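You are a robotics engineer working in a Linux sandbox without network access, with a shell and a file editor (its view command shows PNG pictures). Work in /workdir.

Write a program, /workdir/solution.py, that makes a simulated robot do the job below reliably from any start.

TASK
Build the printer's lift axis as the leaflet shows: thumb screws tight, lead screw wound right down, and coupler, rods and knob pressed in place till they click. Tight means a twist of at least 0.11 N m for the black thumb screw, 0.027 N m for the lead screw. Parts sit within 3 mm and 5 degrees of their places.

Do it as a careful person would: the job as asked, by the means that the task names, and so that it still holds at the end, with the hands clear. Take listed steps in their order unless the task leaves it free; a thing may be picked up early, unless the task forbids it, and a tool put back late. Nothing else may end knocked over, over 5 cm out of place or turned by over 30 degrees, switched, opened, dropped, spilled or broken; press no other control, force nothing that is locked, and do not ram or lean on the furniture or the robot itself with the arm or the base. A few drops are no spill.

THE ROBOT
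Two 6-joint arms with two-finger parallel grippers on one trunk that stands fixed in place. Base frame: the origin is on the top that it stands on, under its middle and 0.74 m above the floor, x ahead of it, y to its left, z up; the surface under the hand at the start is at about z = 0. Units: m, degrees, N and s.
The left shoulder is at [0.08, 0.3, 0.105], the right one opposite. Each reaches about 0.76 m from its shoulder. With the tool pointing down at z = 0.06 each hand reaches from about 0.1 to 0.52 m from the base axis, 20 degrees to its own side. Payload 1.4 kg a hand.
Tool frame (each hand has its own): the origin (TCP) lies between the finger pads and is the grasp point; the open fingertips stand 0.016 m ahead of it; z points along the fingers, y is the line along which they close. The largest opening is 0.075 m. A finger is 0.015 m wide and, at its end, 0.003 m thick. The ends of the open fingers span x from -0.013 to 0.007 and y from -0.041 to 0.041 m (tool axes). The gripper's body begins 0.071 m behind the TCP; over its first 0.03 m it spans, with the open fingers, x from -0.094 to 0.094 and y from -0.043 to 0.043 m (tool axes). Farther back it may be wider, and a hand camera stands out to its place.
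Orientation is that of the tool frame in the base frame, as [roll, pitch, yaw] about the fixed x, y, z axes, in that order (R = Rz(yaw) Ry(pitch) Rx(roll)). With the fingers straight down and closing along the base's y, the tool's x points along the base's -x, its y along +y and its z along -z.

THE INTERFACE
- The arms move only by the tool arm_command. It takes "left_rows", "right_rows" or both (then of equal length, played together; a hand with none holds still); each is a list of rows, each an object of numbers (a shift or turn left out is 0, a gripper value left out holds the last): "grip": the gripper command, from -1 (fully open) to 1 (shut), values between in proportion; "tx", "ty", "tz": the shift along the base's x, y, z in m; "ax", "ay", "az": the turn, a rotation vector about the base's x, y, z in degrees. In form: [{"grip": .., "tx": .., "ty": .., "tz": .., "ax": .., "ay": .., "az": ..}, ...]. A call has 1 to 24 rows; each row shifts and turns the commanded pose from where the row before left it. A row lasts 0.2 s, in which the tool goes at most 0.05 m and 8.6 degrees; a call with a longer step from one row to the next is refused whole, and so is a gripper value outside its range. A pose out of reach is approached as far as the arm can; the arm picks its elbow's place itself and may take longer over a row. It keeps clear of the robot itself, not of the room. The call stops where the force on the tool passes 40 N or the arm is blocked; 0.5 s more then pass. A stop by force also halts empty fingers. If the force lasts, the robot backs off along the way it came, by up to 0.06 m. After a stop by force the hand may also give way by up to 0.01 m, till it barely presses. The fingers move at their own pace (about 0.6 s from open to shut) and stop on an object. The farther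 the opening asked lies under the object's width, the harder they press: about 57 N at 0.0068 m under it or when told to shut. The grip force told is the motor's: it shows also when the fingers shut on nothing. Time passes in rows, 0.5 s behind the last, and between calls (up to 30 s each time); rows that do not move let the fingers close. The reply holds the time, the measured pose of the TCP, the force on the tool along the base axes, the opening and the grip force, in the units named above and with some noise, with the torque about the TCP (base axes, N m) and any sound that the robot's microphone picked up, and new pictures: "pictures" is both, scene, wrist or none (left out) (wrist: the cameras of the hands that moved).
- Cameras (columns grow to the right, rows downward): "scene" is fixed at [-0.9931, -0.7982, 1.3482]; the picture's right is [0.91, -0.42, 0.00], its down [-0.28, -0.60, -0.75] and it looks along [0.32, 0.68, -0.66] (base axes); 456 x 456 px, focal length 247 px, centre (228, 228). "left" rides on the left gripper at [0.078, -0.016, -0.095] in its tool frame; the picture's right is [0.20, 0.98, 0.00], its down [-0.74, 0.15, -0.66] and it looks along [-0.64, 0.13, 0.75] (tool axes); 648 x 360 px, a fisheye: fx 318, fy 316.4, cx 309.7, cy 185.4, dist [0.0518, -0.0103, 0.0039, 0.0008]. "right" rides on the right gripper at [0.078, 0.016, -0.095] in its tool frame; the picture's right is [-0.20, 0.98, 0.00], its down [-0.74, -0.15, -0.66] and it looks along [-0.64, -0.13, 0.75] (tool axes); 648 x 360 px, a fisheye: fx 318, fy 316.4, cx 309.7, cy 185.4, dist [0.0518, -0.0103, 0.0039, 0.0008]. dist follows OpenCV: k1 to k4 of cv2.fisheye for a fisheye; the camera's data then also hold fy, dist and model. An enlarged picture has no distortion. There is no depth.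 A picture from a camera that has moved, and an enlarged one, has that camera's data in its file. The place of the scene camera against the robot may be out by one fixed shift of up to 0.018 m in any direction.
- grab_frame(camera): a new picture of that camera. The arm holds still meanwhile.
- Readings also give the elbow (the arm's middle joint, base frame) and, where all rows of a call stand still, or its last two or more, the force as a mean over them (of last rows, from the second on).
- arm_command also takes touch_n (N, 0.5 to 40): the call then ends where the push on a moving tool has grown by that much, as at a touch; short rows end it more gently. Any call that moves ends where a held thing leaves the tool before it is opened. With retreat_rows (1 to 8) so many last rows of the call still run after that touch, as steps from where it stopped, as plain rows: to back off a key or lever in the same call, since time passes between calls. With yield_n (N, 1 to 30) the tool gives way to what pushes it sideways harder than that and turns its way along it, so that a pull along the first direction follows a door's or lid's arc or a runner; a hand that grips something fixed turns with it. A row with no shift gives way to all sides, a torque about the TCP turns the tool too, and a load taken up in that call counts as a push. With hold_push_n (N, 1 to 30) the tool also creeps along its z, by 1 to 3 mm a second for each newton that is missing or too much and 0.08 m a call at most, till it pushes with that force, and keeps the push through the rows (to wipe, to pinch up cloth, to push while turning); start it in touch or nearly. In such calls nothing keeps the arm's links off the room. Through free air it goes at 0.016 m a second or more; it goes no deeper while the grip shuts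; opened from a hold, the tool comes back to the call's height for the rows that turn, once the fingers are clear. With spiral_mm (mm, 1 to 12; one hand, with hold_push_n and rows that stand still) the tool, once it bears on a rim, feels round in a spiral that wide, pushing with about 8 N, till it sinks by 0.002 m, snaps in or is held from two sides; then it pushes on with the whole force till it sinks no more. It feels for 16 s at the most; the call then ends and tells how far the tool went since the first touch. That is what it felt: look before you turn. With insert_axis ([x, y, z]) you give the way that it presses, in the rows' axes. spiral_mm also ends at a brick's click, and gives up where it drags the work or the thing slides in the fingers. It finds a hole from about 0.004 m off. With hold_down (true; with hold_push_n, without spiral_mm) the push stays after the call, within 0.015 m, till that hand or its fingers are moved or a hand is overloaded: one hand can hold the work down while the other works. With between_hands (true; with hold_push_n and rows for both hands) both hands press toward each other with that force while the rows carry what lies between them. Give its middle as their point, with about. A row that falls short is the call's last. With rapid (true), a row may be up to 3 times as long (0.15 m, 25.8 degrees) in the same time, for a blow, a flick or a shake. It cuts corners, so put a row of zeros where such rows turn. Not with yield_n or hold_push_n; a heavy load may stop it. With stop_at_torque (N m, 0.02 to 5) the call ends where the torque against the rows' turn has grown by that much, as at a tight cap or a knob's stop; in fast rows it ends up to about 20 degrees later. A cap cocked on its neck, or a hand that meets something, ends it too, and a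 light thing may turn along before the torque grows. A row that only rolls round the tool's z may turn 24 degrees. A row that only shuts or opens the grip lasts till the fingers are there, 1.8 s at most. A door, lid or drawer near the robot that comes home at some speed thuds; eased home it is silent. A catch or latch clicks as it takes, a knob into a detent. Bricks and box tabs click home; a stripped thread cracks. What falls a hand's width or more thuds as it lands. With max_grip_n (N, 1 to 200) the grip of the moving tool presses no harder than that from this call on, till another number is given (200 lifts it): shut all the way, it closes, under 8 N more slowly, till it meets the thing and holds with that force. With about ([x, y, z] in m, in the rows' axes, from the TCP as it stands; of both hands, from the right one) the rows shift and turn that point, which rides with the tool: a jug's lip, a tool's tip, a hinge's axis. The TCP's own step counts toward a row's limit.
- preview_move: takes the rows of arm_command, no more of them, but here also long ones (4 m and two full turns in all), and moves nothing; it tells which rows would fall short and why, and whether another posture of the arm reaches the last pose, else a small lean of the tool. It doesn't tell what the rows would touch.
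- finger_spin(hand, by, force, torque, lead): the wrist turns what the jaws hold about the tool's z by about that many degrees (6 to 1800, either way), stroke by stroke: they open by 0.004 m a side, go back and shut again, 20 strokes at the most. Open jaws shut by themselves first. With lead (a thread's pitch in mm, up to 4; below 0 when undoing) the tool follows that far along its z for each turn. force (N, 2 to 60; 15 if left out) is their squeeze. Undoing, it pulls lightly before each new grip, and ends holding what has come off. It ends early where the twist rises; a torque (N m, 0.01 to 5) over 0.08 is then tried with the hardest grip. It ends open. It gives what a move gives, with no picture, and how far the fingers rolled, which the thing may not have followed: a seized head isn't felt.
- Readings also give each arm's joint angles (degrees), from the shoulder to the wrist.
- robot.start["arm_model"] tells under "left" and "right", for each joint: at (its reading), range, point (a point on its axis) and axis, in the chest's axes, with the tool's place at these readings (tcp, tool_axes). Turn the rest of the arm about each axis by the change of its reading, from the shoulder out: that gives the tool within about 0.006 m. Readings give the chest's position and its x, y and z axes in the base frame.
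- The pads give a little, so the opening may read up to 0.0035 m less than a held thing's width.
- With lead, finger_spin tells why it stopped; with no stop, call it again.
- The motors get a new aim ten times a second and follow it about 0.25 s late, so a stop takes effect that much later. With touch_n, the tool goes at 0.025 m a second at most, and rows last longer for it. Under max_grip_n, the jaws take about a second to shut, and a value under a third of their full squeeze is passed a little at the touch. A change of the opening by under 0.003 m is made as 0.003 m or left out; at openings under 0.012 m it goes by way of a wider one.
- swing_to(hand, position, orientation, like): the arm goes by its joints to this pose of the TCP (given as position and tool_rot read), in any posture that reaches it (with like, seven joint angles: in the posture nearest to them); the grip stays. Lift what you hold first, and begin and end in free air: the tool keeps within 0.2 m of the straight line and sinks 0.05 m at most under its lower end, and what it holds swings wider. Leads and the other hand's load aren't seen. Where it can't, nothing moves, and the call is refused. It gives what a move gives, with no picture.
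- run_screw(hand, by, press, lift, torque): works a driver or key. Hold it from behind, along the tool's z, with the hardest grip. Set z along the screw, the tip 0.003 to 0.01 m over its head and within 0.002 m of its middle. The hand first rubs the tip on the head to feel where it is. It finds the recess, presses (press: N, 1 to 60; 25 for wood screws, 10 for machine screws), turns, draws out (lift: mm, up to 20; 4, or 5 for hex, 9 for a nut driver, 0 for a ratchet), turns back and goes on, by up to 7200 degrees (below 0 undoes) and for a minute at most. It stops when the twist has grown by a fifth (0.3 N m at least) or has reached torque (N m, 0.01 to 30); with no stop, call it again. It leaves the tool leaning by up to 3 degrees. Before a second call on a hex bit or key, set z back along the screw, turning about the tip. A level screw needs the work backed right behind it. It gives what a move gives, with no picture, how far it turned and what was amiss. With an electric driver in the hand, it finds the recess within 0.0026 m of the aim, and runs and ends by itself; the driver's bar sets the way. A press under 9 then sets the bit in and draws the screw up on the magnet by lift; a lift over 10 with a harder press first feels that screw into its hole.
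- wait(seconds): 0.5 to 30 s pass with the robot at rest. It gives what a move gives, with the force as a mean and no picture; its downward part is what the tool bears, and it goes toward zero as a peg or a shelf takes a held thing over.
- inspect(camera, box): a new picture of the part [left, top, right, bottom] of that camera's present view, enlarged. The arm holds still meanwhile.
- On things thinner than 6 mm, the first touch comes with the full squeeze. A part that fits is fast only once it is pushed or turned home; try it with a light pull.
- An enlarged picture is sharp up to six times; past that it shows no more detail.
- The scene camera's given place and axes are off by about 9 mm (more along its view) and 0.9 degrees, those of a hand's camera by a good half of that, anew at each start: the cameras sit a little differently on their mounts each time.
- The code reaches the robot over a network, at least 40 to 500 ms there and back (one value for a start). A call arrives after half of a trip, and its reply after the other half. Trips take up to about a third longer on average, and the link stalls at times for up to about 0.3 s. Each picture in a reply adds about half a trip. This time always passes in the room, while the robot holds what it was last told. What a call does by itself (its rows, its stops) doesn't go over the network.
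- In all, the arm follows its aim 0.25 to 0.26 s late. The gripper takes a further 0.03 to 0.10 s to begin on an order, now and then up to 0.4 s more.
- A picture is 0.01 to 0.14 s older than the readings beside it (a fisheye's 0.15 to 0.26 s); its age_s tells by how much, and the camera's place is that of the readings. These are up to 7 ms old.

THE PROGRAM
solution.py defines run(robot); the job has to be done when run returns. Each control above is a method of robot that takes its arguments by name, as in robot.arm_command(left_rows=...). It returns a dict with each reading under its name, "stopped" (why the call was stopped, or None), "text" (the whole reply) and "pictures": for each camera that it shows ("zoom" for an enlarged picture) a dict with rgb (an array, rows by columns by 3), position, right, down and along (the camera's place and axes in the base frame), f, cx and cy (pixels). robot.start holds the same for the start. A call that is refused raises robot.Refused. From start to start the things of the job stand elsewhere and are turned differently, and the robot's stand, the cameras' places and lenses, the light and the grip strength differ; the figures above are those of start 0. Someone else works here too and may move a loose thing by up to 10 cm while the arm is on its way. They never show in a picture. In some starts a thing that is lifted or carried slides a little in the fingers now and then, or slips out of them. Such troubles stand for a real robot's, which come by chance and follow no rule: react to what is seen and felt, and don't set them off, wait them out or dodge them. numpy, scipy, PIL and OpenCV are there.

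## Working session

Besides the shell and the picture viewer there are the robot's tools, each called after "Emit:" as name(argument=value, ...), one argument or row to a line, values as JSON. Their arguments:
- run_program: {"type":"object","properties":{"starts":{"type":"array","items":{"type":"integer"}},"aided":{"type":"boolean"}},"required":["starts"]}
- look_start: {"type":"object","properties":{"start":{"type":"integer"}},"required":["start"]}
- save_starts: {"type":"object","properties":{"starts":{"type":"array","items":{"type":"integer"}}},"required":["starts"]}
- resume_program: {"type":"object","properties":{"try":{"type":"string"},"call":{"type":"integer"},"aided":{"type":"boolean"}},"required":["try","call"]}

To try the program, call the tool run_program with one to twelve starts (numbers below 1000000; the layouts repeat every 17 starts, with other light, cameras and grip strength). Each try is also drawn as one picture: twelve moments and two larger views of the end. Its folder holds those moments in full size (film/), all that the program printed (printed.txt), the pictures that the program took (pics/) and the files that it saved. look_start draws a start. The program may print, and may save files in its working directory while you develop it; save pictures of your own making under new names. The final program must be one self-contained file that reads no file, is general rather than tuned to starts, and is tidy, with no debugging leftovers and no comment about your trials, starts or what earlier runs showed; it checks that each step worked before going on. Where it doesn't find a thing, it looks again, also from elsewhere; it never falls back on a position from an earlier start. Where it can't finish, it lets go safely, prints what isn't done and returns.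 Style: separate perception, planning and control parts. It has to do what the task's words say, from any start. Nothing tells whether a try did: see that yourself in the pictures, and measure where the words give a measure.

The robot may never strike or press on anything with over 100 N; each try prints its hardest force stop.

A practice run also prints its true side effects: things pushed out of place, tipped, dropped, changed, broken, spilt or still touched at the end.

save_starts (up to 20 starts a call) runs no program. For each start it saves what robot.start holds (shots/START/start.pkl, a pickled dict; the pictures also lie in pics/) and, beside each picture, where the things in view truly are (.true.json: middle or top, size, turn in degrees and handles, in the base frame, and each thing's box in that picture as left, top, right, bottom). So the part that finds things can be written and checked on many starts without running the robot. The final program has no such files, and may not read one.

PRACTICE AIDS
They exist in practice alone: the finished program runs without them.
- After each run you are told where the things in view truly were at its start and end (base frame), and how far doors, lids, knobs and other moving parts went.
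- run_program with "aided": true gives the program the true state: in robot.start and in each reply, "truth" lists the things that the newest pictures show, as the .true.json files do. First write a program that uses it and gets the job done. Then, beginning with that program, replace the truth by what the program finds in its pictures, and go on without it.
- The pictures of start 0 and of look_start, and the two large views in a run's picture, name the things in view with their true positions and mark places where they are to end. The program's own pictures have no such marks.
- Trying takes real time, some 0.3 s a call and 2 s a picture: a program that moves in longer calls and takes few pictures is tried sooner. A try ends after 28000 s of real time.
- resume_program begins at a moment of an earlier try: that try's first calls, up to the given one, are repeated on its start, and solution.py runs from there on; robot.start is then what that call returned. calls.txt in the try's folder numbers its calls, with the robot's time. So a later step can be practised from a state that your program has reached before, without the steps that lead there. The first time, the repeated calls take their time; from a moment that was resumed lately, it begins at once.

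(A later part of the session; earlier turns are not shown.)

```bash
cd /workdir/dev; cat src/j_find.py src/j_job.py
```

```text
# The parts that lie loose on the table, the larger ones first, and where the stand has a hole to fit each of the others.
LOOSE = ('stand', 'carriage', 'top block', 'strap', 'motor', 'knob', 'coupler', 'bushing 1', 'bushing 2', 'sleeve 1', 'sleeve 2')
RACKED = {'rod 1': seat_at(84, 0, 5), 'rod 2': seat_at(42, 0, 5), 'lead screw': seat_at(0, 0, 5),
          'screw 1': seat_at(-42, 0, 9.8), 'screw 2': seat_at(-84, 0, 9.8)}
LOOSE_IN_HOLE = spread([0.4, 0.4, 0.6], [1.3, 1.3, 0.01])
SEATED_DOUBTS = [spread(0.01, 0.01), spread([1.5, 1.5, 8], [3, 3, 4])]


class Finder:
    """Finds the parts: roughly in wide pictures from several places, then exactly in a close one."""

    def __init__(self, hands):
        self.hands, self.belief, self.eyes, self.planner = hands, hands.belief, hands.eyes, hands.planner
        self.sightings, self.disturbed = {hand: [] for hand in HANDS}, set()

    def survey(self):
        """Learns the arms' errors, the places of all parts, and what else stands on the table."""
        for hand in HANDS:
            self.hands.rise(hand)
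        shots = self.look_round()
        if 'foot' not in self.belief.local:
            shots += self.look_round(-12)
        if 'foot' not in self.belief.local:
            raise Setback('the foot is not to be seen')
        for hand in HANDS:
            self.calibrate(hand, 4)
        table = TableMap(self.belief, shots, known=['foot'])
        for name in LOOSE:
            for pose in self.candidates(table, name)[:1]:
                self.belief.put(name, 'base', pose, spread(5, 5))
        tall = [Block(self.belief.pose(name), (0.11, 0.022, 0.18)) for name in self.belief.parts() if name == 'stand']
        self.planner.clutter = [Clutter(TableMap(self.belief, shots, known=self.belief.parts())), *tall]
        for hand in HANDS:
            self.calibrate(hand, 8)
        table = TableMap(self.belief, shots, known=['foot'])
        for name in sorted(set(LOOSE) & set(self.belief.parts()), key=lambda name: -self.belief.pose(name)[1, 3]):
            self.find_among(name, self.candidates(table, name, self.belief.pose(name)[:3, 3]))
        self.empty_stand()
        for again in (False, True):
            if again and not set(SEATS) <= set(self.belief.local):
                shots = self.look_round()
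                table = TableMap(self.belief, shots, known=['foot'])
            for name in SEATS:
                if name not in self.belief.local:
                    self.find_among(name, self.candidates(table, name))
        self.planner.clutter = [Clutter(TableMap(self.belief, shots, known=self.belief.parts()))]
        TRACE('survey', shots=shots)

    def look_round(self, turned=0):
        """Wide pictures of the whole table from high above it."""
        shots = []
        for hand in HANDS[::-1]:
            self.hands.park(OTHER[hand])
            if not self.sightings[hand]:
                self.eyes.measure_fingers(hand)
            for posture in SURVEY_POSTURES:
                self.hands.assume(hand, posture + [turned, 0, 0, 0, 0, 0])
                shots.append(self.eyes.shot(hand))
                if len(self.sightings[hand]) < 8:
                    self.sight_foot(hand, shots[-1].view)
        return shots

    def sight_foot(self, hand, view=None):
        if self.sightings[hand]:
            seen = self.eyes.measure(hand, 'foot', least_support=0.55)
        else:
            seen = self.eyes.spot_foot(hand, view or self.eyes.wide(hand))
        if seen:
            self.sightings[hand].append(self.belief.true_joints(hand))

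    def calibrate(self, hand, count):
        """Looks at the foot from postures unlike those so far, till it has been seen so often."""
        target, tried = apply(self.belief.pose('foot'), 0.02 * Z), list(self.sightings[hand])
        while len(self.sightings[hand]) < count and len(tried) < count + 6:
            self.hands.park(OTHER[hand])
            q, cost = self.planner.lookouts(hand, target, (0.2, 0.26, 0.32, 0.39, 0.46), (40, 52, 64, 76), berth=0.0295)
            if not self.hands.take_post(hand, q, cost - (cdist(q, tried).min(1) / 25 if tried else 0)):
                break
            tried.append(self.belief.true_joints(hand))
            self.sight_foot(hand)

    def rests(self, name):
        """The ways a part may lie: one with flat sides lies as it was laid out till it has gone missing."""
        return resting_poses(name)[:1 if symmetry_of(name) and name not in self.disturbed else None]

    def candidates(self, table, name, near=None, least_merit=0.22):
        """Poses at which the map suggests a part and nothing else is known; parts lie near their kit's foot or stand."""
        racked = name in RACKED and 'stand' in self.belief.local
        if near is None:
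            near = (self.belief.pose('stand') @ RACKED[name] if racked else self.belief.pose('foot'))[:3, 3]
        blocks, found = TRUNK + self.planner.parts(name), []
        for merit, pose in table.candidates(name, self.rests(name), least_merit):
            heart = apply(pose, heart_of(name))
            if min(block.distance(np.array([[*heart[:2], block.pose[2, 3]]]))[0] for block in blocks) > 0.004:
                found.append(((1.5 if racked else 0.5) * norm(heart - near) - merit, pose))
        return [pose for _, pose in sorted(found, key=lambda candidate: candidate[0])]

    def find_among(self, name, poses):
        """Looks closely at the likeliest of some poses, each from up to two places; true when the part is found."""
        for pose in poses[:3]:
            heart, tried = apply(pose, heart_of(name)), []
            for _ in range(2):
                self.belief.put(name, 'base', pose, spread(5, 5))
                hand = self.view_of(heart, tried, (0.17, 0.21, 0.26, 0.32) if reach_of(name) < 0.1 else (0.28, 0.34))
                if hand and (self.recognise(hand, name, pose) or self.glance(hand, name, heart)):
                    return True
        self.belief.forget(name)
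        return False

    def recognise(self, hand, name, pose):
        """Makes sure of a part that is thought to lie at about this pose in a camera's view."""
        yaw = yaw_of(pose) if symmetry_of(name) and lean_of(pose) < 1 else 0.0
        self.belief.put(name, 'base', on_table(*apply(pose, heart_of(name))[:2], yaw), spread([5, 5, 0.3], 0.05))
        before = self.belief.snapshot()
        if self.eyes.identify(hand, name, self.rests(name), 0.72 if kind_of(name) == 'screw' else 0.55):
            if name not in ('coupler', 'lead screw') or self.tell_ends(name):
                return True
        else:
            self.belief.go_back(before)
        self.belief.forget(name)
        return False

    def glance(self, hand, name, near):
        """Looks round a spot for a part that has rolled or been pushed away from it."""
        table = TableMap(self.belief, [self.eyes.shot(hand)], known=self.belief.parts())
        poses = [pose for pose in self.candidates(table, name, near, 0.4) if 0.008 < norm(apply(pose, heart_of(name)) - near) < 0.2]
        return any(self.recognise(hand, name, pose) for pose in poses[:2])

    def tell_ends(self, name):
        """Tells a coupler's ends apart by its bores and a lead screw's by its thread; true once that is done."""
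        tried = []
        for _ in range(3):
            pose = self.belief.pose(name)
            hand = self.view_of(apply(pose, heart_of(name)), tried, (0.15, 0.19, 0.24, 0.3), (22, 32, 42, 54, 70),
                                pose[:3, 2] if name == 'coupler' else None)
            if hand and self.eyes.track([hand], name, resting_doubts(name, pose)):
                as_thought = self.eyes.read_bore(hand, name) if name == 'coupler' else self.eyes.thread_is_low(hand, name)
                if as_thought is False:
                    self.belief.reframe(name, end_for_end(name))
                if as_thought is not None:
                    return True
        return False

    def view_of(self, target, tried, distances, elevations=(42, 54, 66), along=None):
        """Points the handier camera at a spot from a place not yet tried; gives its hand."""
        for hand in sorted(HANDS, key=lambda hand: norm(target - shoulder(hand))):
            self.hands.park(OTHER[hand])
            q, cost = self.planner.lookouts(hand, target, distances, elevations, tried=tried, along=along)
            if self.hands.take_post(hand, q, cost):
                tried.append(self.belief.pose(camera_of(hand))[:3, 3])
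                return hand
        return None

    def empty_stand(self):
        """Finds which parts stand in the stand's holes."""
        if 'stand' not in self.belief.local:
            return
        tried, unsure = [], list(RACKED)
        for _ in range(3):
            hand = self.view_of(apply(self.belief.pose('stand'), 0.1 * Z), tried, (0.28, 0.33, 0.38), (26, 34, 42),
                                self.belief.pose('stand')[:3, 1])
            stand = hand and self.belief.relative(camera_of(hand), 'stand')[0]
            view = hand and self.eyes.close(hand, apply(stand, list(itertools.product((-0.115, 0.115), (-0.025, 0.025), (0, 0.18)))))
            if not view or not self.eyes.measure(hand, 'stand', view):
                continue
            if len(unsure) == len(RACKED):
                self.eyes.orient_stand(hand, view, [RACKED['rod 1'], RACKED['rod 2']])
            for name in list(unsure):
                self.belief.put(name, 'stand', RACKED[name], LOOSE_IN_HOLE)
                seen = self.eyes.measure(hand, name, view)
                if not seen:
                    self.belief.forget(name)
                if seen or seen is False and kind_of(name) == 'screw':
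                    unsure.remove(name)
            if not unsure:
                break

    def sight(self, name, doubts=None):
        """Looks at a part where it should be, from up to three places; gives the hand that saw it, or None."""
        tried, denied = [], 0
        distances = (0.17, 0.21, 0.26, 0.32) if reach_of(name) < 0.08 else (0.26, 0.32, 0.38)
        while len(tried) < 3 and denied < 2:
            pose = self.belief.pose(name)
            hand = self.view_of(apply(pose, heart_of(name)), tried, distances, (22, 34, 46, 58))
            if not hand:
                break
            if self.belief.parent[name] != 'base':
                self.eyes.track([hand], self.belief.parent[name], resting_doubts('foot', np.eye(4)))
            seen = self.eyes.track([hand], name, doubts or resting_doubts(name, pose))
            if seen:
                return hand
            denied += seen is False
        return None

    def gauge(self, name, cameras):
        """Measures how high the lead screw stands by the end of its thread; true once that is done."""
        tried = []
        for attempt in range(4):
            if attempt:
                cameras = [self.view_of(apply(self.belief.pose(name), THREAD_END * Z), tried, (0.18, 0.23, 0.29), (12, 22, 34))]
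            for hand in filter(None, cameras):
                rise = self.eyes.thread_rise(hand, name) if self.eyes.measure(hand, name) else None
                if rise is not None:
                    self.belief.reframe(name, shift(z=rise))
                    return True
        return False

    def refind(self, name):
        """Finds a part that was missed: where it was, with what it stands in, or elsewhere."""
        parent = self.belief.parent.get(name)
        if parent in ('foot', 'stand') and not self.sight(parent):
            self.search(parent)
        fell = parent == 'base' and apply(self.belief.pose(name), corners_of(shape_of(name)))[:, 2].min() > 0.008
        if not parent or fell or not self.sight(name, SEATED_DOUBTS if parent == 'foot' else None):
            self.search(name)

    def search(self, name):
        """Finds a part anew, and with it the parts that it carries."""
        self.disturbed.add(name)
        if name not in self.belief.local:
            return self.scour(name, None, 0.065)
        last = self.belief.pose(name)
        riders = {rider: self.belief.local[rider] for rider in self.belief.parts() if self.belief.parent[rider] == name}
        tallest = max([0.065] + [apply(pose, top_of(rider))[2] for rider, pose in riders.items()])
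        for part in (name, *riders):
            self.belief.forget(part)
        try:
            self.scour(name, apply(last, heart_of(name)) * [1, 1, 0], tallest)
        finally:
            if name in ('foot', 'stand'):
                if name not in self.belief.local:
                    self.belief.put(name, 'base', last, resting_doubts(name, last)[1])
                self.belief.reframe(name, turn(Z, 180 * (self.belief.pose(name)[:3, 0] @ last[:3, 0] < 0)))
            for rider, pose in riders.items():
                self.belief.put(rider, name, pose, LOOSE_IN_HOLE)

    def scour(self, name, last, height):
        """Searches round the place where a part was last, then the whole table; the arms stay above its height."""
        clutter = self.planner.clutter
        try:
            for everywhere in (False, False, True) if last is not None else (True,):
                keep_off = [] if last is None else [Block(shift(*last), (*[0.12 + reach_of(name)] * 2, height), True)]
                if everywhere:
                    self.planner.clutter = clutter + keep_off + [Block(shift(0.3, 0, 0), (1, 1, 0.065))]
                    shots = self.look_round()
                else:
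                    self.planner.clutter, shots, tried = clutter + keep_off, [], []
                    for _ in range(3):
                        hand = self.view_of(last, tried, (0.28, 0.33, 0.4), (50, 62, 74))
                        shots += [self.eyes.shot(hand)] if hand else []
                self.planner.clutter = clutter + keep_off * (height > 0.07)
                poses = self.candidates(TableMap(self.belief, shots, known=self.belief.parts()), name, last) if shots else []
                taken = lambda pose: clutter[0].distance(apply(pose, heart_of(name))[None] * [1, 1, 0])[0] <= 0
                if self.find_among(name, [pose for pose in poses if last is None or not taken(pose)]):
                    if last is None:
                        clutter[0].erase(blocks_of(name, self.belief.pose(name)), 0.02)
                    return
        finally:
            self.planner.clutter = clutter
        raise Setback(f'the {name} is not to be found')


# ======================================================================================
# The job
# ======================================================================================

TRIES = 8
MISHAPS = (Setback, ArithmeticError, LookupError, ValueError)


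class Job:
    """The steps of the leaflet, each checked and tried again after a setback."""

    def __init__(self, robot):
        self.belief = Belief()
        self.link = Link(robot, self.belief)
        self.eyes, self.planner = Eyes(self.link, self.belief), Planner(self.link, self.belief)
        self.hands = Hands(self.link, self.belief, self.eyes, self.planner)
        self.finder = Finder(self.hands)
        self.cameras, self.clicked, self.lost = [], set(), []
        self.steps = [('find the parts', self.finder.survey), ('turn the foot into reach', self.ready_foot)]
        for name in SEATS:
            self.steps.append((f'fit the {name}', self.fit, name))
            if name == 'screw 2':
                self.steps += [('run screw 1 in', self.tighten, 'screw 1', 1), ('tighten screw 2', self.tighten, 'screw 2', 3),
                               ('tighten screw 1', self.tighten, 'screw 1', 3)]
            if name == 'lead screw':
                self.steps.append(('wind the lead screw down', self.wind_down, name))

    def run(self):
        try:
            while self.steps:
                TRACE('step', title=self.steps[0][0], job=self)
                self.persist(*self.steps[0][1:])
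                self.steps.pop(0)
            print('The lift axis is built.')
        except MISHAPS as mishap:
            print(f'Stopped, as {mishap}. Not done:', ', '.join(step[0] for step in self.steps))
        self.withdraw()

    # ---- Setbacks

    def persist(self, action, *arguments):
        mishap, self.belief.unlucky = None, {hand: [] for hand in HANDS}
        for attempt in range(TRIES):
            try:
                if mishap:
                    self.recover(mishap, attempt)
                return action(*arguments)
            except MISHAPS as new:
                mishap = new
                TRACE('mishap', error=new)
                for hand in HANDS:
                    self.belief.unlucky[hand].append(self.belief.true_joints(hand))
        raise mishap

    def recover(self, mishap, attempt):
        """Finds what has been dropped or moved, and sets a part down whose grasp does not serve."""
        for hand in HANDS:
            self.hands.arms[hand].find_aim()
            name = self.hands.dropped(hand)
            if name:
                self.note_fall(name)
                self.hands.open_to(hand, self.hands.hold[hand].width + SPARE_TO_LEAVE)
        if isinstance(mishap, Missing):
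            self.lost.append(mishap.name)
        while self.lost:
            self.finder.refind(self.lost[0])
            self.lost = [name for name in self.lost if name != self.lost[0]]
        if isinstance(mishap, BadGrasp) or attempt % 3 == 0:
            for hand in HANDS:
                self.set_down(hand)

    def note_fall(self, name):
        """A part that slips out right above its seat is first looked for there."""
        self.lost.append(name)
        if name in SEATS:
            seat, pose = SEATS[name], self.belief.relative('foot', name)[0]
            if norm((pose - seat.pose)[:2, 3]) < 0.006:
                self.belief.put(name, 'foot', moved(seat.pose, seat.rest * Z), spread([0.7, 0.7, 2], 1))

    def set_down(self, hand):
        name = self.belief.held_by(hand)
        if name:
            self.put(hand, name, self.planner.refuge(hand, name, self.hands.hold[hand]))

    def withdraw(self):
        """Empties the hands and takes them clear of the work."""
        for action, hand in itertools.product((self.set_down, self.hands.park), HANDS):
            try:
                self.hands.arms[hand].find_aim()
                self.hands.dropped(hand)
                action(hand)
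            except MISHAPS as mishap:
                print(f'The {hand} hand is not clear, as {mishap}.')

    # ---- Steps

    def ready_foot(self):
        """Shifts and turns the foot a little where the hands could not reach all seats."""
        hand = self.belief.parent['foot']
        if hand in HANDS:
            self.set_down(hand)
        site = self.planner.foot_site()
        move = site is not None and self.planner.direct('foot', self.belief.pose('foot'), Seat(site, parent='base'), hold_of('foot'))
        TRACE('site', site=site is not None and (site[:2, 3].round(3), round(yaw_of(site))), move=move and move.cost)
        if move:
            self.hands.take('foot', move)
            self.put(move.hand, 'foot', move.seat)
            if not self.finder.sight('foot'):
                raise Missing('foot')

    def fit(self, name):
        seat = SEATS[name]
        if name not in self.belief.local:
            raise Missing(name)
        if not self.sits(name):
            self.clicked.discard(name)
            self.put(self.fetch(name), name, seat)
            self.check(name)
        if seat.push and name not in self.clicked:
            self.press(name)
            self.check(name)
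            if name not in self.clicked:
                raise Setback(f'the {name} does not click')

    def sits(self, name):
        """Whether a part lies on its seat as it should before it is pressed or wound."""
        if self.belief.parent[name] != 'foot':
            return False
        off, angle = self.planner.misfit(name)
        loose = name not in self.clicked and SEATS[name].rest > 0
        return norm(off[:2]) < 0.003 + 0.004 * loose and -0.004 < off[2] < 0.003 + SEATS[name].rest * loose and angle < 4 + 3 * loose

    def check(self, name):
        seen = self.eyes.track(self.cameras, name, SEATED_DOUBTS) or self.finder.sight(name, SEATED_DOUBTS)
        TRACE('check', name=name, seen=seen, off=self.planner.misfit(name)[0] * 1e3, angle=self.planner.misfit(name)[1])
        if not seen:
            raise Missing(name)
        if name == 'coupler' and name not in self.clicked:
            self.finder.tell_ends(name)
        if not self.sits(name):
            raise Setback(f'the {name} does not sit in its place')

    def fetch(self, name):
        """Gets a part into a hand that can bring it to its seat; gives that hand."""
        for _ in range(4):
            if self.belief.parent[name] in HANDS:
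                return self.belief.parent[name]
            move = self.planner.transfer(name, SEATS[name])
            if move is None:
                raise Missing(name)
            TRACE('move', name=name, hand=move.hand, cost=move.cost, tilt=180 - lean_of(move.grasp), pinch=apply(move.grasp, PINCH), relay=move.seat is not SEATS[name] and move.seat.pose[:3, 3].round(3).tolist())
            self.hands.take(name, move)
            if move.seat is not SEATS[name]:
                self.put(move.hand, name, move.seat)
        raise Setback(f'the {name} does not come into a good grasp')

    def put(self, hand, name, seat):
        fitting = Fitting(self.hands, hand, name, seat)
        fitting.arrive()
        fitting.lower()
        self.finish(fitting)

    def press(self, name):
        move = self.planner.pressing(name, SEATS[name])
        if move is None:
            raise Setback(f'no hand can press the {name}')
        TRACE('pressing', name=name, hand=move.hand, cost=move.cost, tilt=180 - lean_of(move.grasp), pinch=apply(move.grasp, PINCH))
        self.hands.grasp(name, move)
        self.finish(Fitting(self.hands, move.hand, name, SEATS[name], in_place=True))

    def finish(self, fitting):
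        try:
            if fitting.seat.push:
                fitting.press()
        finally:
            if fitting.seat.push and fitting.clicked():
                self.clicked.add(fitting.name)
            self.cameras = fitting.cameras
            fitting.release()

    def tighten(self, name, stops):
        self.fit(name)
        with Winding(self.hands, name) as winding:
            winding.till_stopped(stops)
        self.cameras = winding.cameras
        self.belief.loosen(name, spread([0.1, 0.1, 1.5], 0.1))
        self.check(name)
        if winding.height() > 0.002:
            raise Setback(f'the {name} has stopped short of the strap')

    def wind_down(self, name):
        self.fit(name)
        with Winding(self.hands, name) as winding:
            winding.till_slipping()
        if not self.finder.gauge(name, winding.cameras[::-1]):
            raise Setback(f'the thread of the {name} is not to be seen')
        if winding.height() > 0.003:
            raise Setback(f'the {name} has stopped short of its place')
        self.belief.put(name, 'foot', SEATS[name].pose, spread(0.3, 0.1))


def run(robot):
    Job(robot).run()
```

```bash
cd /workdir/dev; cat src/f_eyes.py src/f_map.py
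```

```text
def picture_pose(picture):
    axes = np.array([picture['right'], picture['down'], picture['along']], float).T
    return frame(Rotation.from_matrix(axes).as_matrix(), picture['position'])


def table_tint(rgb):
    """The tones of the table's wood under a camera's colour cast."""
    tones = tones_of(cv2.blur(rgb, (5, 5)))[::4, ::4].reshape(-1, 3)
    wood = (tones[:, 0] > 0.05) & (tones[:, 0] < 0.45) & (tones[:, 1] < -0.25) & (tones[:, 1] > -0.8) & (tones[:, 2] > 3.8)
    return np.median(tones[wood, :2], 0) if wood.sum() > 50 else np.array([0.22, -0.45])


# A finger's silhouette as its camera sees it: ends (x, y from the pad, z) in mm, side, samples.
FINGER_EDGES = [((4.9, 3.12, 15.1), (4.9, 7.54, -9.3), 1, 18), ((4.9, 7.54, -9.3), (4.9, 23.6, -47.7), 1, 26),
                ((4.9, 23.6, -47.7), (4.9, 23.4, -56.0), 1, 4), ((3.9, 0, 16.6), (-7.1, 0, 16.6), -1, 8),
                ((-7.1, 0, 16.6), (-36.4, 1.7, -14.4), -1, 22), ((-36.4, 1.7, -14.4), (-57.5, 3.0, -39.4), -1, 12)]


def finger_outline(opening, T):
    points, tangents, inside_first = [], [], []
    for side in (1, -1):
        for *ends, outward, count in FINGER_EDGES:
            a, b = ((np.array(end) * MM + [0, opening / 2, 0]) * [1, side, 1] for end in ends)
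            p, t = along_line(a, b, norm(b - a) / count)
            across = np.cross(apply(T, p), t @ T[:3, :3].T) @ T[:3, :3]
            points.append(p)
            tangents.append(t)
            inside_first.append(across[:, 1] * side * outward > 0)
    first = np.concatenate(inside_first)
    return Outline(np.vstack(points), np.vstack(tangents), np.where(first, 'dark', ''),
                   np.where(first, '', 'dark'), np.zeros(len(first)), np.ones(len(first)))


class Shot:
    """A wide picture with the readings of both arms at that time."""

    def __init__(self, hand, view, belief, link):
        self.hand, self.view = hand, view
        self.readings = {side: (belief.reading[side].copy(), belief.play[side].copy(), link.opening(side)) for side in HANDS}


def ring_strengths(view, face, radii):
    """How plain an edge runs round the middle of a flat face, at each of these radii."""
    around, across = np.radians(np.arange(0, 360, 6)), np.arange(-0.6, 0.61, 0.15) * MM
    radius = np.add.outer(radii, across).reshape(-1, 1)
    points = np.stack(np.broadcast_arrays(radius * np.cos(around), radius * np.sin(around), 0.0), -1)
    light = np.log(view.sample(view.project(apply(face, points))) + 12).reshape(len(radii), len(across), -1, 3)
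    return np.percentile(np.linalg.norm(light[:, 4:] - light[:, :-4], axis=-1).max(1), 40, axis=1)


def ripple_strengths(view, pose, heights, bodies):
    """How plain the ripple of the lead screw's thread is at these heights along it; NaN where it is hidden."""
    around = np.radians(heading(inverse(pose)[:3, 3]) + np.arange(-50, 51, 10))[:, None]
    points = apply(pose, np.stack(np.broadcast_arrays(3.8 * MM * np.cos(around), 3.8 * MM * np.sin(around), heights), -1))
    pixels, window = view.project(points), (int(round(RIPPLE / (heights[1] - heights[0]))), 1)
    wave = np.log(view.sample(pixels).mean(-1) + 10) * np.exp(2j * np.pi * heights / RIPPLE)
    strength = np.hypot(*(cv2.blur(cv2.blur(part, window), window) for part in (wave.real.copy(), wave.imag.copy())))
    seen = trace(bodies, unit(points.reshape(-1, 3)))[0].reshape(wave.shape) > np.linalg.norm(points, axis=-1) - 0.002
    seen = cv2.erode((seen & view.holds(pixels)).astype(np.uint8), np.ones((3, 2 * window[0])))
    return np.where(seen.sum(0) > 2, (strength * seen).sum(0) / np.maximum(seen.sum(0), 1), np.nan)


LEAST_SAMPLES = 18


class Eyes:
    """Takes pictures with the hands' cameras and measures things in them."""

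    def __init__(self, link, belief):
        self.link, self.belief = link, belief
        self.tint, self.lens = {}, {}
        for hand in HANDS:
            picture = link.robot.start['pictures'][hand]
            self.tint[hand] = table_tint(picture['rgb'])
            self.lens[hand] = View(picture, self.tint[hand])
            mount = inverse(link.read_pose(hand)) @ picture_pose(picture)
            belief.put(camera_of(hand), hand, mount, spread(4, 0.45))
            belief.constrain('base', hand, link.read_pose(hand), np.linalg.inv(spread(9, 90)))

    def wide(self, hand):
        return View(self.link.picture(hand), self.tint[hand])

    def shot(self, hand):
        return Shot(hand, self.wide(hand), self.belief, self.link)

    def close(self, hand, points):
        """An enlarged picture that holds these points of the camera's frame, or None."""
        lens = self.lens[hand]
        pixels = lens.project(points)
        low, high = pixels.min(0) - 4, pixels.max(0) + 4
        grow = np.maximum(0, np.maximum(54, 0.7 * (high - low).max()) - (high - low)) / 2
        low, high = np.maximum(low - grow, 0), np.minimum(high + grow, [lens.width, lens.height])
        if (high - low).min() < 20 or (points[:, 2] < 0.02).all():
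            return None
        return View(self.link.picture(hand, [int(v) for v in (*low, *high)]), self.tint[hand])

    def surroundings(self, hand, name):
        """The other parts near a part, and the fingers, in a camera's frame."""
        to_camera = inverse(self.belief.pose(camera_of(hand)))
        centre = apply(to_camera @ self.belief.pose(name), middle_of(name))
        reach = norm(np.subtract(*bounds(shape_of(name)))) / 2
        others = []
        for other in self.belief.parts():
            if other != name:
                T = to_camera @ self.belief.pose(other)
                at = apply(T, middle_of(other))
                apart = norm(at - unit(centre) * np.clip(at @ unit(centre), 0, norm(centre) + 0.1))
                if apart < reach + norm(np.subtract(*bounds(shape_of(other)))) / 2:
                    others.append((shape_of(other), T))
        return others, [(finger_bodies(self.link.opening(h)), to_camera @ self.belief.pose(h)) for h in HANDS]

    def outliner(self, hand, name):
        solids, around = shape_of(name), self.surroundings(hand, name)
        spacing = np.clip(norm(np.subtract(*bounds(solids))) / 45, 0.001, 0.0035)
        return lambda T: visible_outline(solids, T, spacing, *around)

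    def fit(self, hand, name, view, outline_at, least_support):
        guess, J, prior = self.belief.relative(camera_of(hand), name)
        prior = 1.004 * prior + spread(0.08, 0.06)
        fit = fit_edges(view, outline_at, guess, prior, roughness_of(name))
        twist = to_twist(inverse(guess) @ fit.pose)
        surprise = float(np.sqrt(twist @ np.linalg.solve(prior, twist)))
        good = fit.support >= least_support and surprise < 7 if fit.samples >= LEAST_SAMPLES else None
        TRACE('fit', hand=hand, name=name, view=view, outline_at=outline_at, guess=guess, prior=prior, fit=fit, surprise=surprise, good=good)
        if good:
            cap = np.linalg.solve(np.eye(6) + fit.information @ (0.004 * prior), fit.information)
            self.belief.absorb(J, prior, twist, cap)
        return good

    def framed(self, hand, name, points=None):
        """An enlarged picture of the place where a part, or these points of it, should be."""
        T, _, covariance = self.belief.relative(camera_of(hand), name)
        margin = min(0.04, 0.004 + 2 * np.sqrt(np.trace(covariance[:3, :3]) / 2))
        points = corners_of(shape_of(name)) if points is None else points
        return self.close(hand, (apply(T, points)[:, None] + margin * np.vstack([np.eye(3), -np.eye(3)])).reshape(-1, 3))

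    def measure(self, hand, name, view=None, least_support=0.45):
        """Looks at a part where it should be; tells whether it is there, or None if that place is hidden."""
        outline_at, T = self.outliner(hand, name), self.belief.relative(camera_of(hand), name)[0]
        outline = outline_at(T)
        in_view = edge_motion(view or self.lens[hand], outline, T)[3]
        if in_view.sum() < LEAST_SAMPLES:
            return None
        view = view or self.framed(hand, name, outline.points[in_view])
        return view and self.fit(hand, name, view, outline_at, least_support)

    def track(self, hands, name, doubts):
        """Measures a part that may have moved by one of these growing amounts."""
        self.belief.loosen(name, doubts[0])
        results = [self.measure(hand, name) for hand in hands]
        if True in results or False not in results:
            return True in results or None
        return any(self.hunt(hands, name, doubt) for doubt in doubts[1:])

    def hunt(self, hands, name, doubt):
        """Fits a part from many poses within a doubt, in all the cameras, and keeps the best."""
        before = self.belief.snapshot()
        self.belief.loosen(name, doubt)
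        views = [(hand, self.framed(hand, name), self.outliner(hand, name)) for hand in hands]
        views = [view for view in views if view[1]]
        self.belief.go_back(before)
        sizes, axes = np.linalg.eigh(doubt)
        draws = np.random.default_rng(0).standard_normal((30, 6)) * np.linspace(0, 1.3, 30)[:, None] ** 0.5
        trials = []
        for draw, (hand, view, outline_at) in zip(draws, itertools.cycle(views)):
            pose = self.belief.relative(camera_of(hand), name)[0]
            fit = self.trial(hand, name, view, outline_at, from_twist(axes @ (np.sqrt(np.abs(sizes)) * draw)), doubt / 4)
            trials.append((fit.merit(), inverse(pose) @ fit.pose, hand))
        for merit, change, first in sorted(trials, key=lambda trial: -trial[0])[:3]:
            TRACE('hunt', name=name, merit=merit, change=(to_twist(change) * [1e3, 1e3, 1e3, 57.3, 57.3, 57.3]).round(1))
            before = self.belief.snapshot()
            self.belief.reframe(name, change)
            self.belief.loosen(name, doubt / 4)
            results = [self.measure(hand, name, view, 0.5) for hand, view, _ in sorted(views, key=lambda view: view[0] != first)]
            if merit > 0.5 and True in results and (False not in results or merit > 0.65):
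                return True
            self.belief.go_back(before)
        return False

    def trial(self, hand, name, view, outline_at, change, doubt):
        """Fits a part as if it stood changed from where the belief has it, and leaves the belief as it is."""
        pose, _, covariance = self.belief.relative(camera_of(hand), name)
        return fit_edges(view, outline_at, pose @ change, carried(inverse(change), covariance) + doubt, roughness_of(name))

    def identify(self, hand, name, rests, least_support):
        """Finds in which of some ways a part rests, where the belief holds only the spot under its heart."""
        spot, reach = self.belief.relative(camera_of(hand), name)[0], reach_of(name) + 0.008
        tallest = max(apply(rest, corners_of(shape_of(name)))[:, 2].max() for rest in rests)
        view = self.close(hand, apply(spot, np.array(list(itertools.product((-1, 1), (-1, 1), (0, 1)))) * [reach, reach, tallest]))
        if view is None:
            return False
        outline_at, trials = self.outliner(hand, name), []
        for rest in rests:
            yaws = yaws_of(name, rest, 30)
            doubt = carried(inverse(rest), spread(0.1, [0.1, 0.1, 13 if len(yaws) > 1 else 0.1]))
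            doubt += spread(0.1, [0.1, 2 * is_lying(rest) + 0.1, 0.1], heart_of(name))
            for yaw in yaws:
                fit = self.trial(hand, name, view, outline_at, turn(Z, yaw) @ rest, doubt)
                turned = yaw_of(inverse(spot) @ fit.pose @ inverse(rest)) if len(yaws) > 1 else 0.0
                trials.append((fit.merit() - 0.06 * (lean_of(rest) > 150), turn(Z, turned) @ rest, doubt / 3))
        trials.sort(key=lambda trial: -trial[0])
        if 0.2 < trials[0][0] < 0.65 and len(rests) > 1:
            trials += self.leaning_trials(hand, name, view, outline_at, [change for _, change, _ in trials[:5]])
        TRACE('identify', name=name, merits=sorted([(round(t[0], 2), round(lean_of(t[1])), round(yaw_of(t[1]))) for t in trials])[::-1][:4])
        _, change, doubt = max(trials, key=lambda trial: trial[0])
        self.belief.reframe(name, change)
        self.belief.loosen(name, doubt)
        return self.measure(hand, name, view=view, least_support=least_support)

    def leaning_trials(self, hand, name, view, outline_at, changes):
        """Fits of a part that may be propped up on something, near these ways of resting."""
        spot, heart, trials = self.belief.relative(camera_of(hand), name)[0], shift(*heart_of(name)), []
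        for change, tip in itertools.product(changes, ((X, 14), (X, -14), (Y, 14), (Y, -14))):
            guess = shift(z=0.004) @ change @ heart @ frame(change[:3, :3].T @ turn(*tip)[:3, :3] @ change[:3, :3]) @ inverse(heart)
            fit = self.trial(hand, name, view, outline_at, guess, spread(3, 8, heart_of(name)))
            if fit.merit() > 0.62:
                trials.append((fit.merit() - 0.12, inverse(spot) @ fit.pose, spread(2, 3, heart_of(name))))
        return trials

    def orient_stand(self, hand, view, holes):
        """Turns the stand in the belief so that its wide holes lie at the end where the rods are."""
        stand, fingers = self.belief.relative(camera_of(hand), 'stand')[0], self.surroundings(hand, 'stand')[1]
        outline_at = lambda T: visible_outline(shape_of('rod'), T, 0.003, [(shape_of('stand'), stand)], fingers)
        ways = [np.eye(4), turn(Z, 180)]
        fits = [[fit_edges(view, outline_at, stand @ way @ hole, LOOSE_IN_HOLE) for hole in holes] for way in ways]
        TRACE('orient', merits=[[(round(fit.support, 2), fit.samples) for fit in these] for these in fits])
        self.belief.reframe('stand', ways[int(np.argmax([sum((fit.support - 0.35) * fit.samples for fit in these) for these in fits]))])

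    def read_bore(self, hand, name):
        """Looks into an end of the coupler: whether its wide bore is at the upper end of its frame; None if unclear."""
        pose, length = self.belief.relative(camera_of(hand), name)[0], top_of(name)[2]
        eye = inverse(pose)[:3, 3]
        face = pose @ shift(z=length * (eye[2] > 0))
        view = abs(unit(inverse(face)[:3, 3])[2]) > 0.3 and self.framed(hand, name)
        if not view:
            return None
        narrow, wide = ring_strengths(view, face, np.array([3.5, 5.0]) * MM)
        TRACE('bore', narrow=narrow, wide=wide, angle=angle_between(inverse(face)[:3, 3], Z))
        if max(narrow, wide) < 0.17 or 0.45 < wide / narrow < 0.8:
            return None
        return bool((wide > 0.6 * narrow) == (eye[2] > 0))

    def read_thread(self, hand, name, heights):
        """The strength of the thread's ripple at heights along the lead screw, or None."""
        view, (others, fingers) = self.framed(hand, name, np.outer(heights[::50], Z)), self.surroundings(hand, name)
        return view and ripple_strengths(view, self.belief.relative(camera_of(hand), name)[0], heights, others + fingers)

    def thread_rise(self, hand, name):
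        """How much higher the lead screw's thread ends than the belief has it; None if that can't be seen."""
        rises = np.arange(-0.016, 0.04, 0.0001)
        strength = self.read_thread(hand, name, THREAD_END + rises)
        if strength is None or np.isfinite(strength).sum() < 200:
            return None
        level = 0.4 * np.nanpercentile(strength, 88)
        end = int(np.cumsum(np.nan_to_num(np.clip(strength / level - 1, -1, 1))).argmax())
        below, above = strength[max(0, end - 60):end - 10], strength[end + 15:end + 65]
        TRACE('thread', rise=rises[end] * 1e3, level=level, below=below.mean(), above=above.mean())
        return rises[end] if len(below) == len(above) == 50 and below.mean() > 3 * above.mean() else None

    def thread_is_low(self, hand, name):
        """Whether the lead screw's thread lies at the lower end of its frame; None if unclear."""
        strength = self.read_thread(hand, name, np.arange(0, top_of(name)[2], 0.0001))
        low, high = (np.nan, np.nan) if strength is None else (strength[50:350].mean(), strength[-350:-50].mean())
        return bool(low > high) if max(low, high) > 2.5 * min(low, high) else None

    def teal_patches(self, hand, view):
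        """Rays to the teal patches of a wide picture that are as large as the foot, largest first."""
        teal = likeness('teal', view.tones(cv2.blur(view.smooth, (3, 3)))) > 0.5
        _, _, stats, centres = cv2.connectedComponentsWithStats(teal.astype(np.uint8))
        camera, rays = self.belief.pose(camera_of(hand)), view.rays(centres[1:])
        falling = -rays @ camera[2, :3]
        distances = (camera[2, 3] - 0.02) / np.maximum(falling, 1e-3)
        areas = stats[1:, 4] * (distances / view.focal[0]) ** 2 * (falling > 0.5)
        return [rays[i] * distances[i] for i in np.argsort(-areas)[:2] if 0.003 < areas[i] < 0.02]

    def spot_foot(self, hand, view):
        """Finds the foot in a wide picture while the arm's errors are not yet known."""
        camera = camera_of(hand)
        for patch in self.teal_patches(hand, view):
            before, new = self.belief.snapshot(), 'foot' not in self.belief.local
            if new:
                self.belief.put('foot', 'base', shift(*apply(self.belief.pose(camera), patch)[:2]), spread([80, 80, 0.1], 0.05))
            T = self.belief.relative(camera, 'foot')[0]
            sight, miss = unit(patch @ T[:3, :3]), unit(patch) * norm(apply(T, 0.02 * Z)) - apply(T, 0.02 * Z)
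            if norm(miss) < 0.09:
                across = np.zeros((6, 6))
                across[:3, :3] = (np.eye(3) - np.outer(sight, sight)) / 0.005 ** 2
                self.belief.constrain(camera, 'foot', moved(T, miss), across)
                if self.identify(hand, 'foot', [np.eye(4)], 0.62) if new else self.measure(hand, 'foot', least_support=0.62):
                    return True
            self.belief.go_back(before)
        return False

    def measure_fingers(self, hand):
        opening = self.link.opening(hand)
        T = inverse(self.belief.local[camera_of(hand)])
        view = self.close(hand, apply(T, finger_outline(opening, T).points * [1, 1.15, 1] + [0, 0, 0.006]))
        return self.fit(hand, hand, view, lambda T: finger_outline(opening, T), 0.5)


def shades(view):
    """For each pixel of a wide picture, how much it looks like the table's wood and like each material."""
    tones = view.tones(view.smooth)
    red, blue, light = np.moveaxis(tones, -1, 0)
    woody = step(0.085 - np.abs(red), 0.02) * step(0.1 - np.abs(blue), 0.025) * step(0.13 - blue + red, 0.025)
    light = light - np.percentile(light[woody >= min(0.5, woody.max())], 65)
    found = {colour: likeness(colour, tones) for colour in ('teal', 'blue', 'gold')}
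    warm, redder = likeness('red', tones), step(blue + 0.2, 0.08)
    plain = np.clip(1 - warm - sum(found.values()), 0, 1)
    dark, neutral = step(-0.75 - light, 0.15), step(blue - red - 0.12, 0.03)
    return {**found, 'red': warm * redder, 'orange': warm * (1 - redder), 'wood': woody * step(light + 0.95, 0.12),
            'dark': plain * dark, 'white': plain * neutral * step(light + 0.45, 0.1), 'grey': plain * np.maximum(neutral, dark)}


class TableMap:
    """What several wide pictures agree on, over a grid on the table."""

    CELL = 0.0025

    def __init__(self, belief, shots, known):
        low, high = (-0.04, -0.62), (0.68, 0.62)
        self.low, self.views, self.levels = np.array(low), [], {}
        self.grid = np.stack(np.meshgrid(*(np.arange(a, b, self.CELL) for a, b in zip(low, high)), indexing='ij'), -1)
        for shot in shots:
            to_camera = inverse(belief.camera_then(shot.hand, *shot.readings[shot.hand][:2])[0])
            maps = shades(shot.view)
            seen = self.open_pixels(belief, shot, to_camera, known)
            self.views.append((shot.view, to_camera, np.stack([255 * seen * m for m in (1, *maps.values())], -1).astype(np.uint8)))
        self.colours = list(maps)

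    @staticmethod
    def open_pixels(belief, shot, to_camera, known):
        """The pixels of a shot that neither the robot nor a known part covers."""
        view, seen = shot.view, np.ones(shot.view.rgb.shape[:2], np.uint8)

        def cover(points):
            if (points[:, 2] > 0.01).all():
                ways = (points[:, None] + np.linspace(0, 1, 4)[:, None, None, None] * (points - points[:, None])).reshape(-1, 3)
                cv2.fillConvexPoly(seen, cv2.convexHull(np.rint(view.project(ways)).astype(np.int32)), 0)

        for hand in HANDS:
            frames = to_camera @ belief.camera_then(hand, *shot.readings[hand][:2])[1]
            for side, first in itertools.product((-1, 1), range(len(FINGER_SECTIONS) - 1)):
                cover(apply(frames[6], finger_corners(shot.readings[hand][2], side, FINGER_SECTIONS[first:first + 2])))
            centres, radii = arm_balls(frames, hand_balls(hand))
            first = len(hand_balls(hand)) * (hand == shot.hand)
            for centre, radius in zip(centres[first:], radii[first:]):
                cover(centre + 1.25 * radius * BALL_POINTS)
        for name in known:
            for solid in shape_of(name):
                rim = solid.outline[::max(1, len(solid.outline) // 9)]
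                cover(apply(to_camera @ belief.pose(name), [(*p, z) for p in rim for z in (solid.z0, solid.z1)]))
        return cv2.erode(seen, np.ones((5, 5), np.uint8)).astype(np.float32)

    def votes(self, points):
        """For points in the room: in how many pictures each is seen, and in how many it has each colour."""
        total = 0.0
        for view, to_camera, layers in self.views:
            local = apply(to_camera, points)
            pixels = np.rint(view.project(local)).astype(int)
            usable = view.holds(pixels, 1) & (local[..., 2] > 0.04)
            weight = usable * np.clip((0.75 - np.linalg.norm(local, axis=-1)) / 0.25, 0, 1)
            pixels *= usable[..., None]
            total = total + (weight / 255)[..., None].astype(np.float32) * layers[pixels[..., 1], pixels[..., 0]]
        return total[..., 0], dict(zip(self.colours, np.moveaxis(total[..., 1:], -1, 0)))

    def level(self, height):
        height = round(height / 0.004) * 0.004
        if height not in self.levels:
            self.levels[height] = self.votes(np.dstack([self.grid, np.full(self.grid.shape[:2], height)]))
        return self.levels[height]

    def candidates(self, name, rests, least_merit):
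        """Merits and poses of the places where a part may rest in one of some ways, best first."""
        main, best = main_solid(name), np.zeros(self.grid.shape[:2], np.float32)
        broad = [solid for solid in shape_of(name) if np.ptp(solid.outline[:, 0]) > 0.8 * np.ptp(main.outline[:, 0])]
        poses, choice = [], np.zeros(best.shape, int)
        for rest in rests:
            low, high = np.sort(apply(rest, np.outer([broad[0].z0, broad[-1].z1], Z))[:, 2])
            top = apply(rest, corners_of([main]))[:, 2].max() if symmetry_of(name) else 0.0 if is_lying(rest) else high
            height = max(top - 0.005, high - 0.005, (low + high) / 2)
            seen, votes = self.level(height)
            own = sum(votes[colour] for colour in LOOKS.get(kind_of(name), [main.colour])) / (seen + 0.3)
            bare = np.minimum(1, (votes['wood'] + 0.2) / (0.4 * seen + 0.2))
            for yaw in yaws_of(name, rest, 7.5 if main.z1 - main.z0 > 0.1 or symmetry_of(name) else 22.5):
                inside, ring = self.stencil(name, turn(Z, yaw) @ rest, height)
                merit = cv2.filter2D(own, -1, inside - 0.7 * ring) + 0.6 * (cv2.filter2D(bare, -1, ring) - 1)
                choice[merit > best], best = len(poses), np.maximum(best, merit)
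                poses.append(turn(Z, yaw) @ rest)
        peaks = np.argwhere((best > least_merit) & (best == cv2.dilate(best, np.ones((11, 11)))))
        found = [(float(best[i, j]), shift(*self.grid[i, j]) @ poses[choice[i, j]]) for i, j in peaks]
        return sorted(found, key=lambda candidate: -candidate[0])

    def stencil(self, name, pose, height):
        """Weights for the cells within a part's main body, and for a ring round the part."""
        cells = int((reach_of(name) + 0.01) / self.CELL)
        span = self.CELL * np.arange(-cells, cells + 1)
        points = np.array(list(itertools.product(span, span, [height])))
        blocks = blocks_of(name, pose)
        inside = np.min([block.distance(points) for block in blocks], 0) < -0.001
        gap = np.min([block.distance(np.c_[points[:, :2], np.full(len(points), block.pose[2, 3])]) for block in blocks], 0)
        return [(mask / mask.sum()).reshape(len(span), -1).astype(np.float32) for mask in (inside, (gap > 0.003) & (gap < 0.009))]

    def heights(self):
        """How high things may stand on each cell: till a picture shows wood through the room above it."""
        seen, votes = self.level(0.004)
        wood = votes['wood'] > 0.3 * seen
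        on_table_ = cv2.erode((wood[np.abs(self.grid[:, 0, 0] - 0.22) < 0.12].mean(0) > 0.3).astype(np.uint8), np.ones((21, 1)))[:, 0] > 0
        standing = ((seen > 0.9) | (self.grid[..., 0] > 0.56)) & ~wood & on_table_
        standing = cv2.morphologyEx(standing.astype(np.uint8), cv2.MORPH_OPEN, np.ones((3, 3))) > 0
        heights = 0.012 * standing
        for height in np.arange(0.012, 0.28, 0.01):
            count, colours = self.votes(np.c_[self.grid[standing], np.full(standing.sum(), height)])
            blind = (count < 0.5) & (self.grid[standing][:, 0] < 0.35)
            standing[standing] = (colours['wood'] < np.maximum(0.7, 0.2 * count)) & ~blind
            heights[standing] = height + 0.01
        return np.minimum(cv2.morphologyEx(heights, cv2.MORPH_CLOSE, np.ones((5, 5))), self.leaflet_slopes(heights > 0))

    def leaflet_slopes(self, covered):
        """The greatest height on each cell that the leaflets have, which lean back from their front edges."""
        seen, votes = self.level(0.004)
        limit = np.full(covered.shape, np.inf)
        paper = cv2.morphologyEx(covered.astype(np.uint8), cv2.MORPH_OPEN, np.ones((31, 31)))
        count, labels = cv2.connectedComponents(paper)
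        for label in range(1, count):
            sheet = labels == label
            if votes['white'][sheet].sum() > 0.4 * seen[sheet].sum():
                sheet = covered & (cv2.dilate(sheet.astype(np.uint8), np.ones((9, 41))) > 0)
                front = cv2.erode(np.where(sheet, self.grid[..., 0], 9.0).min(0), np.ones((21, 1)))[:, 0]
                limit[sheet] = np.maximum(0.02, 0.03 + 2.4 * (self.grid[..., 0] - front))[sheet]
        return limit


LOOKS = {'motor': ['grey'], 'stand': ['grey'], 'rod': ['grey'], 'lead screw': ['grey'], 'carriage': ['orange', 'red', 'gold'],
         'strap': ['orange', 'red']}
BALL_POINTS = unit([p for p in itertools.product((-1, 0, 1), repeat=3) if sum(map(abs, p)) in (1, 3)])
```

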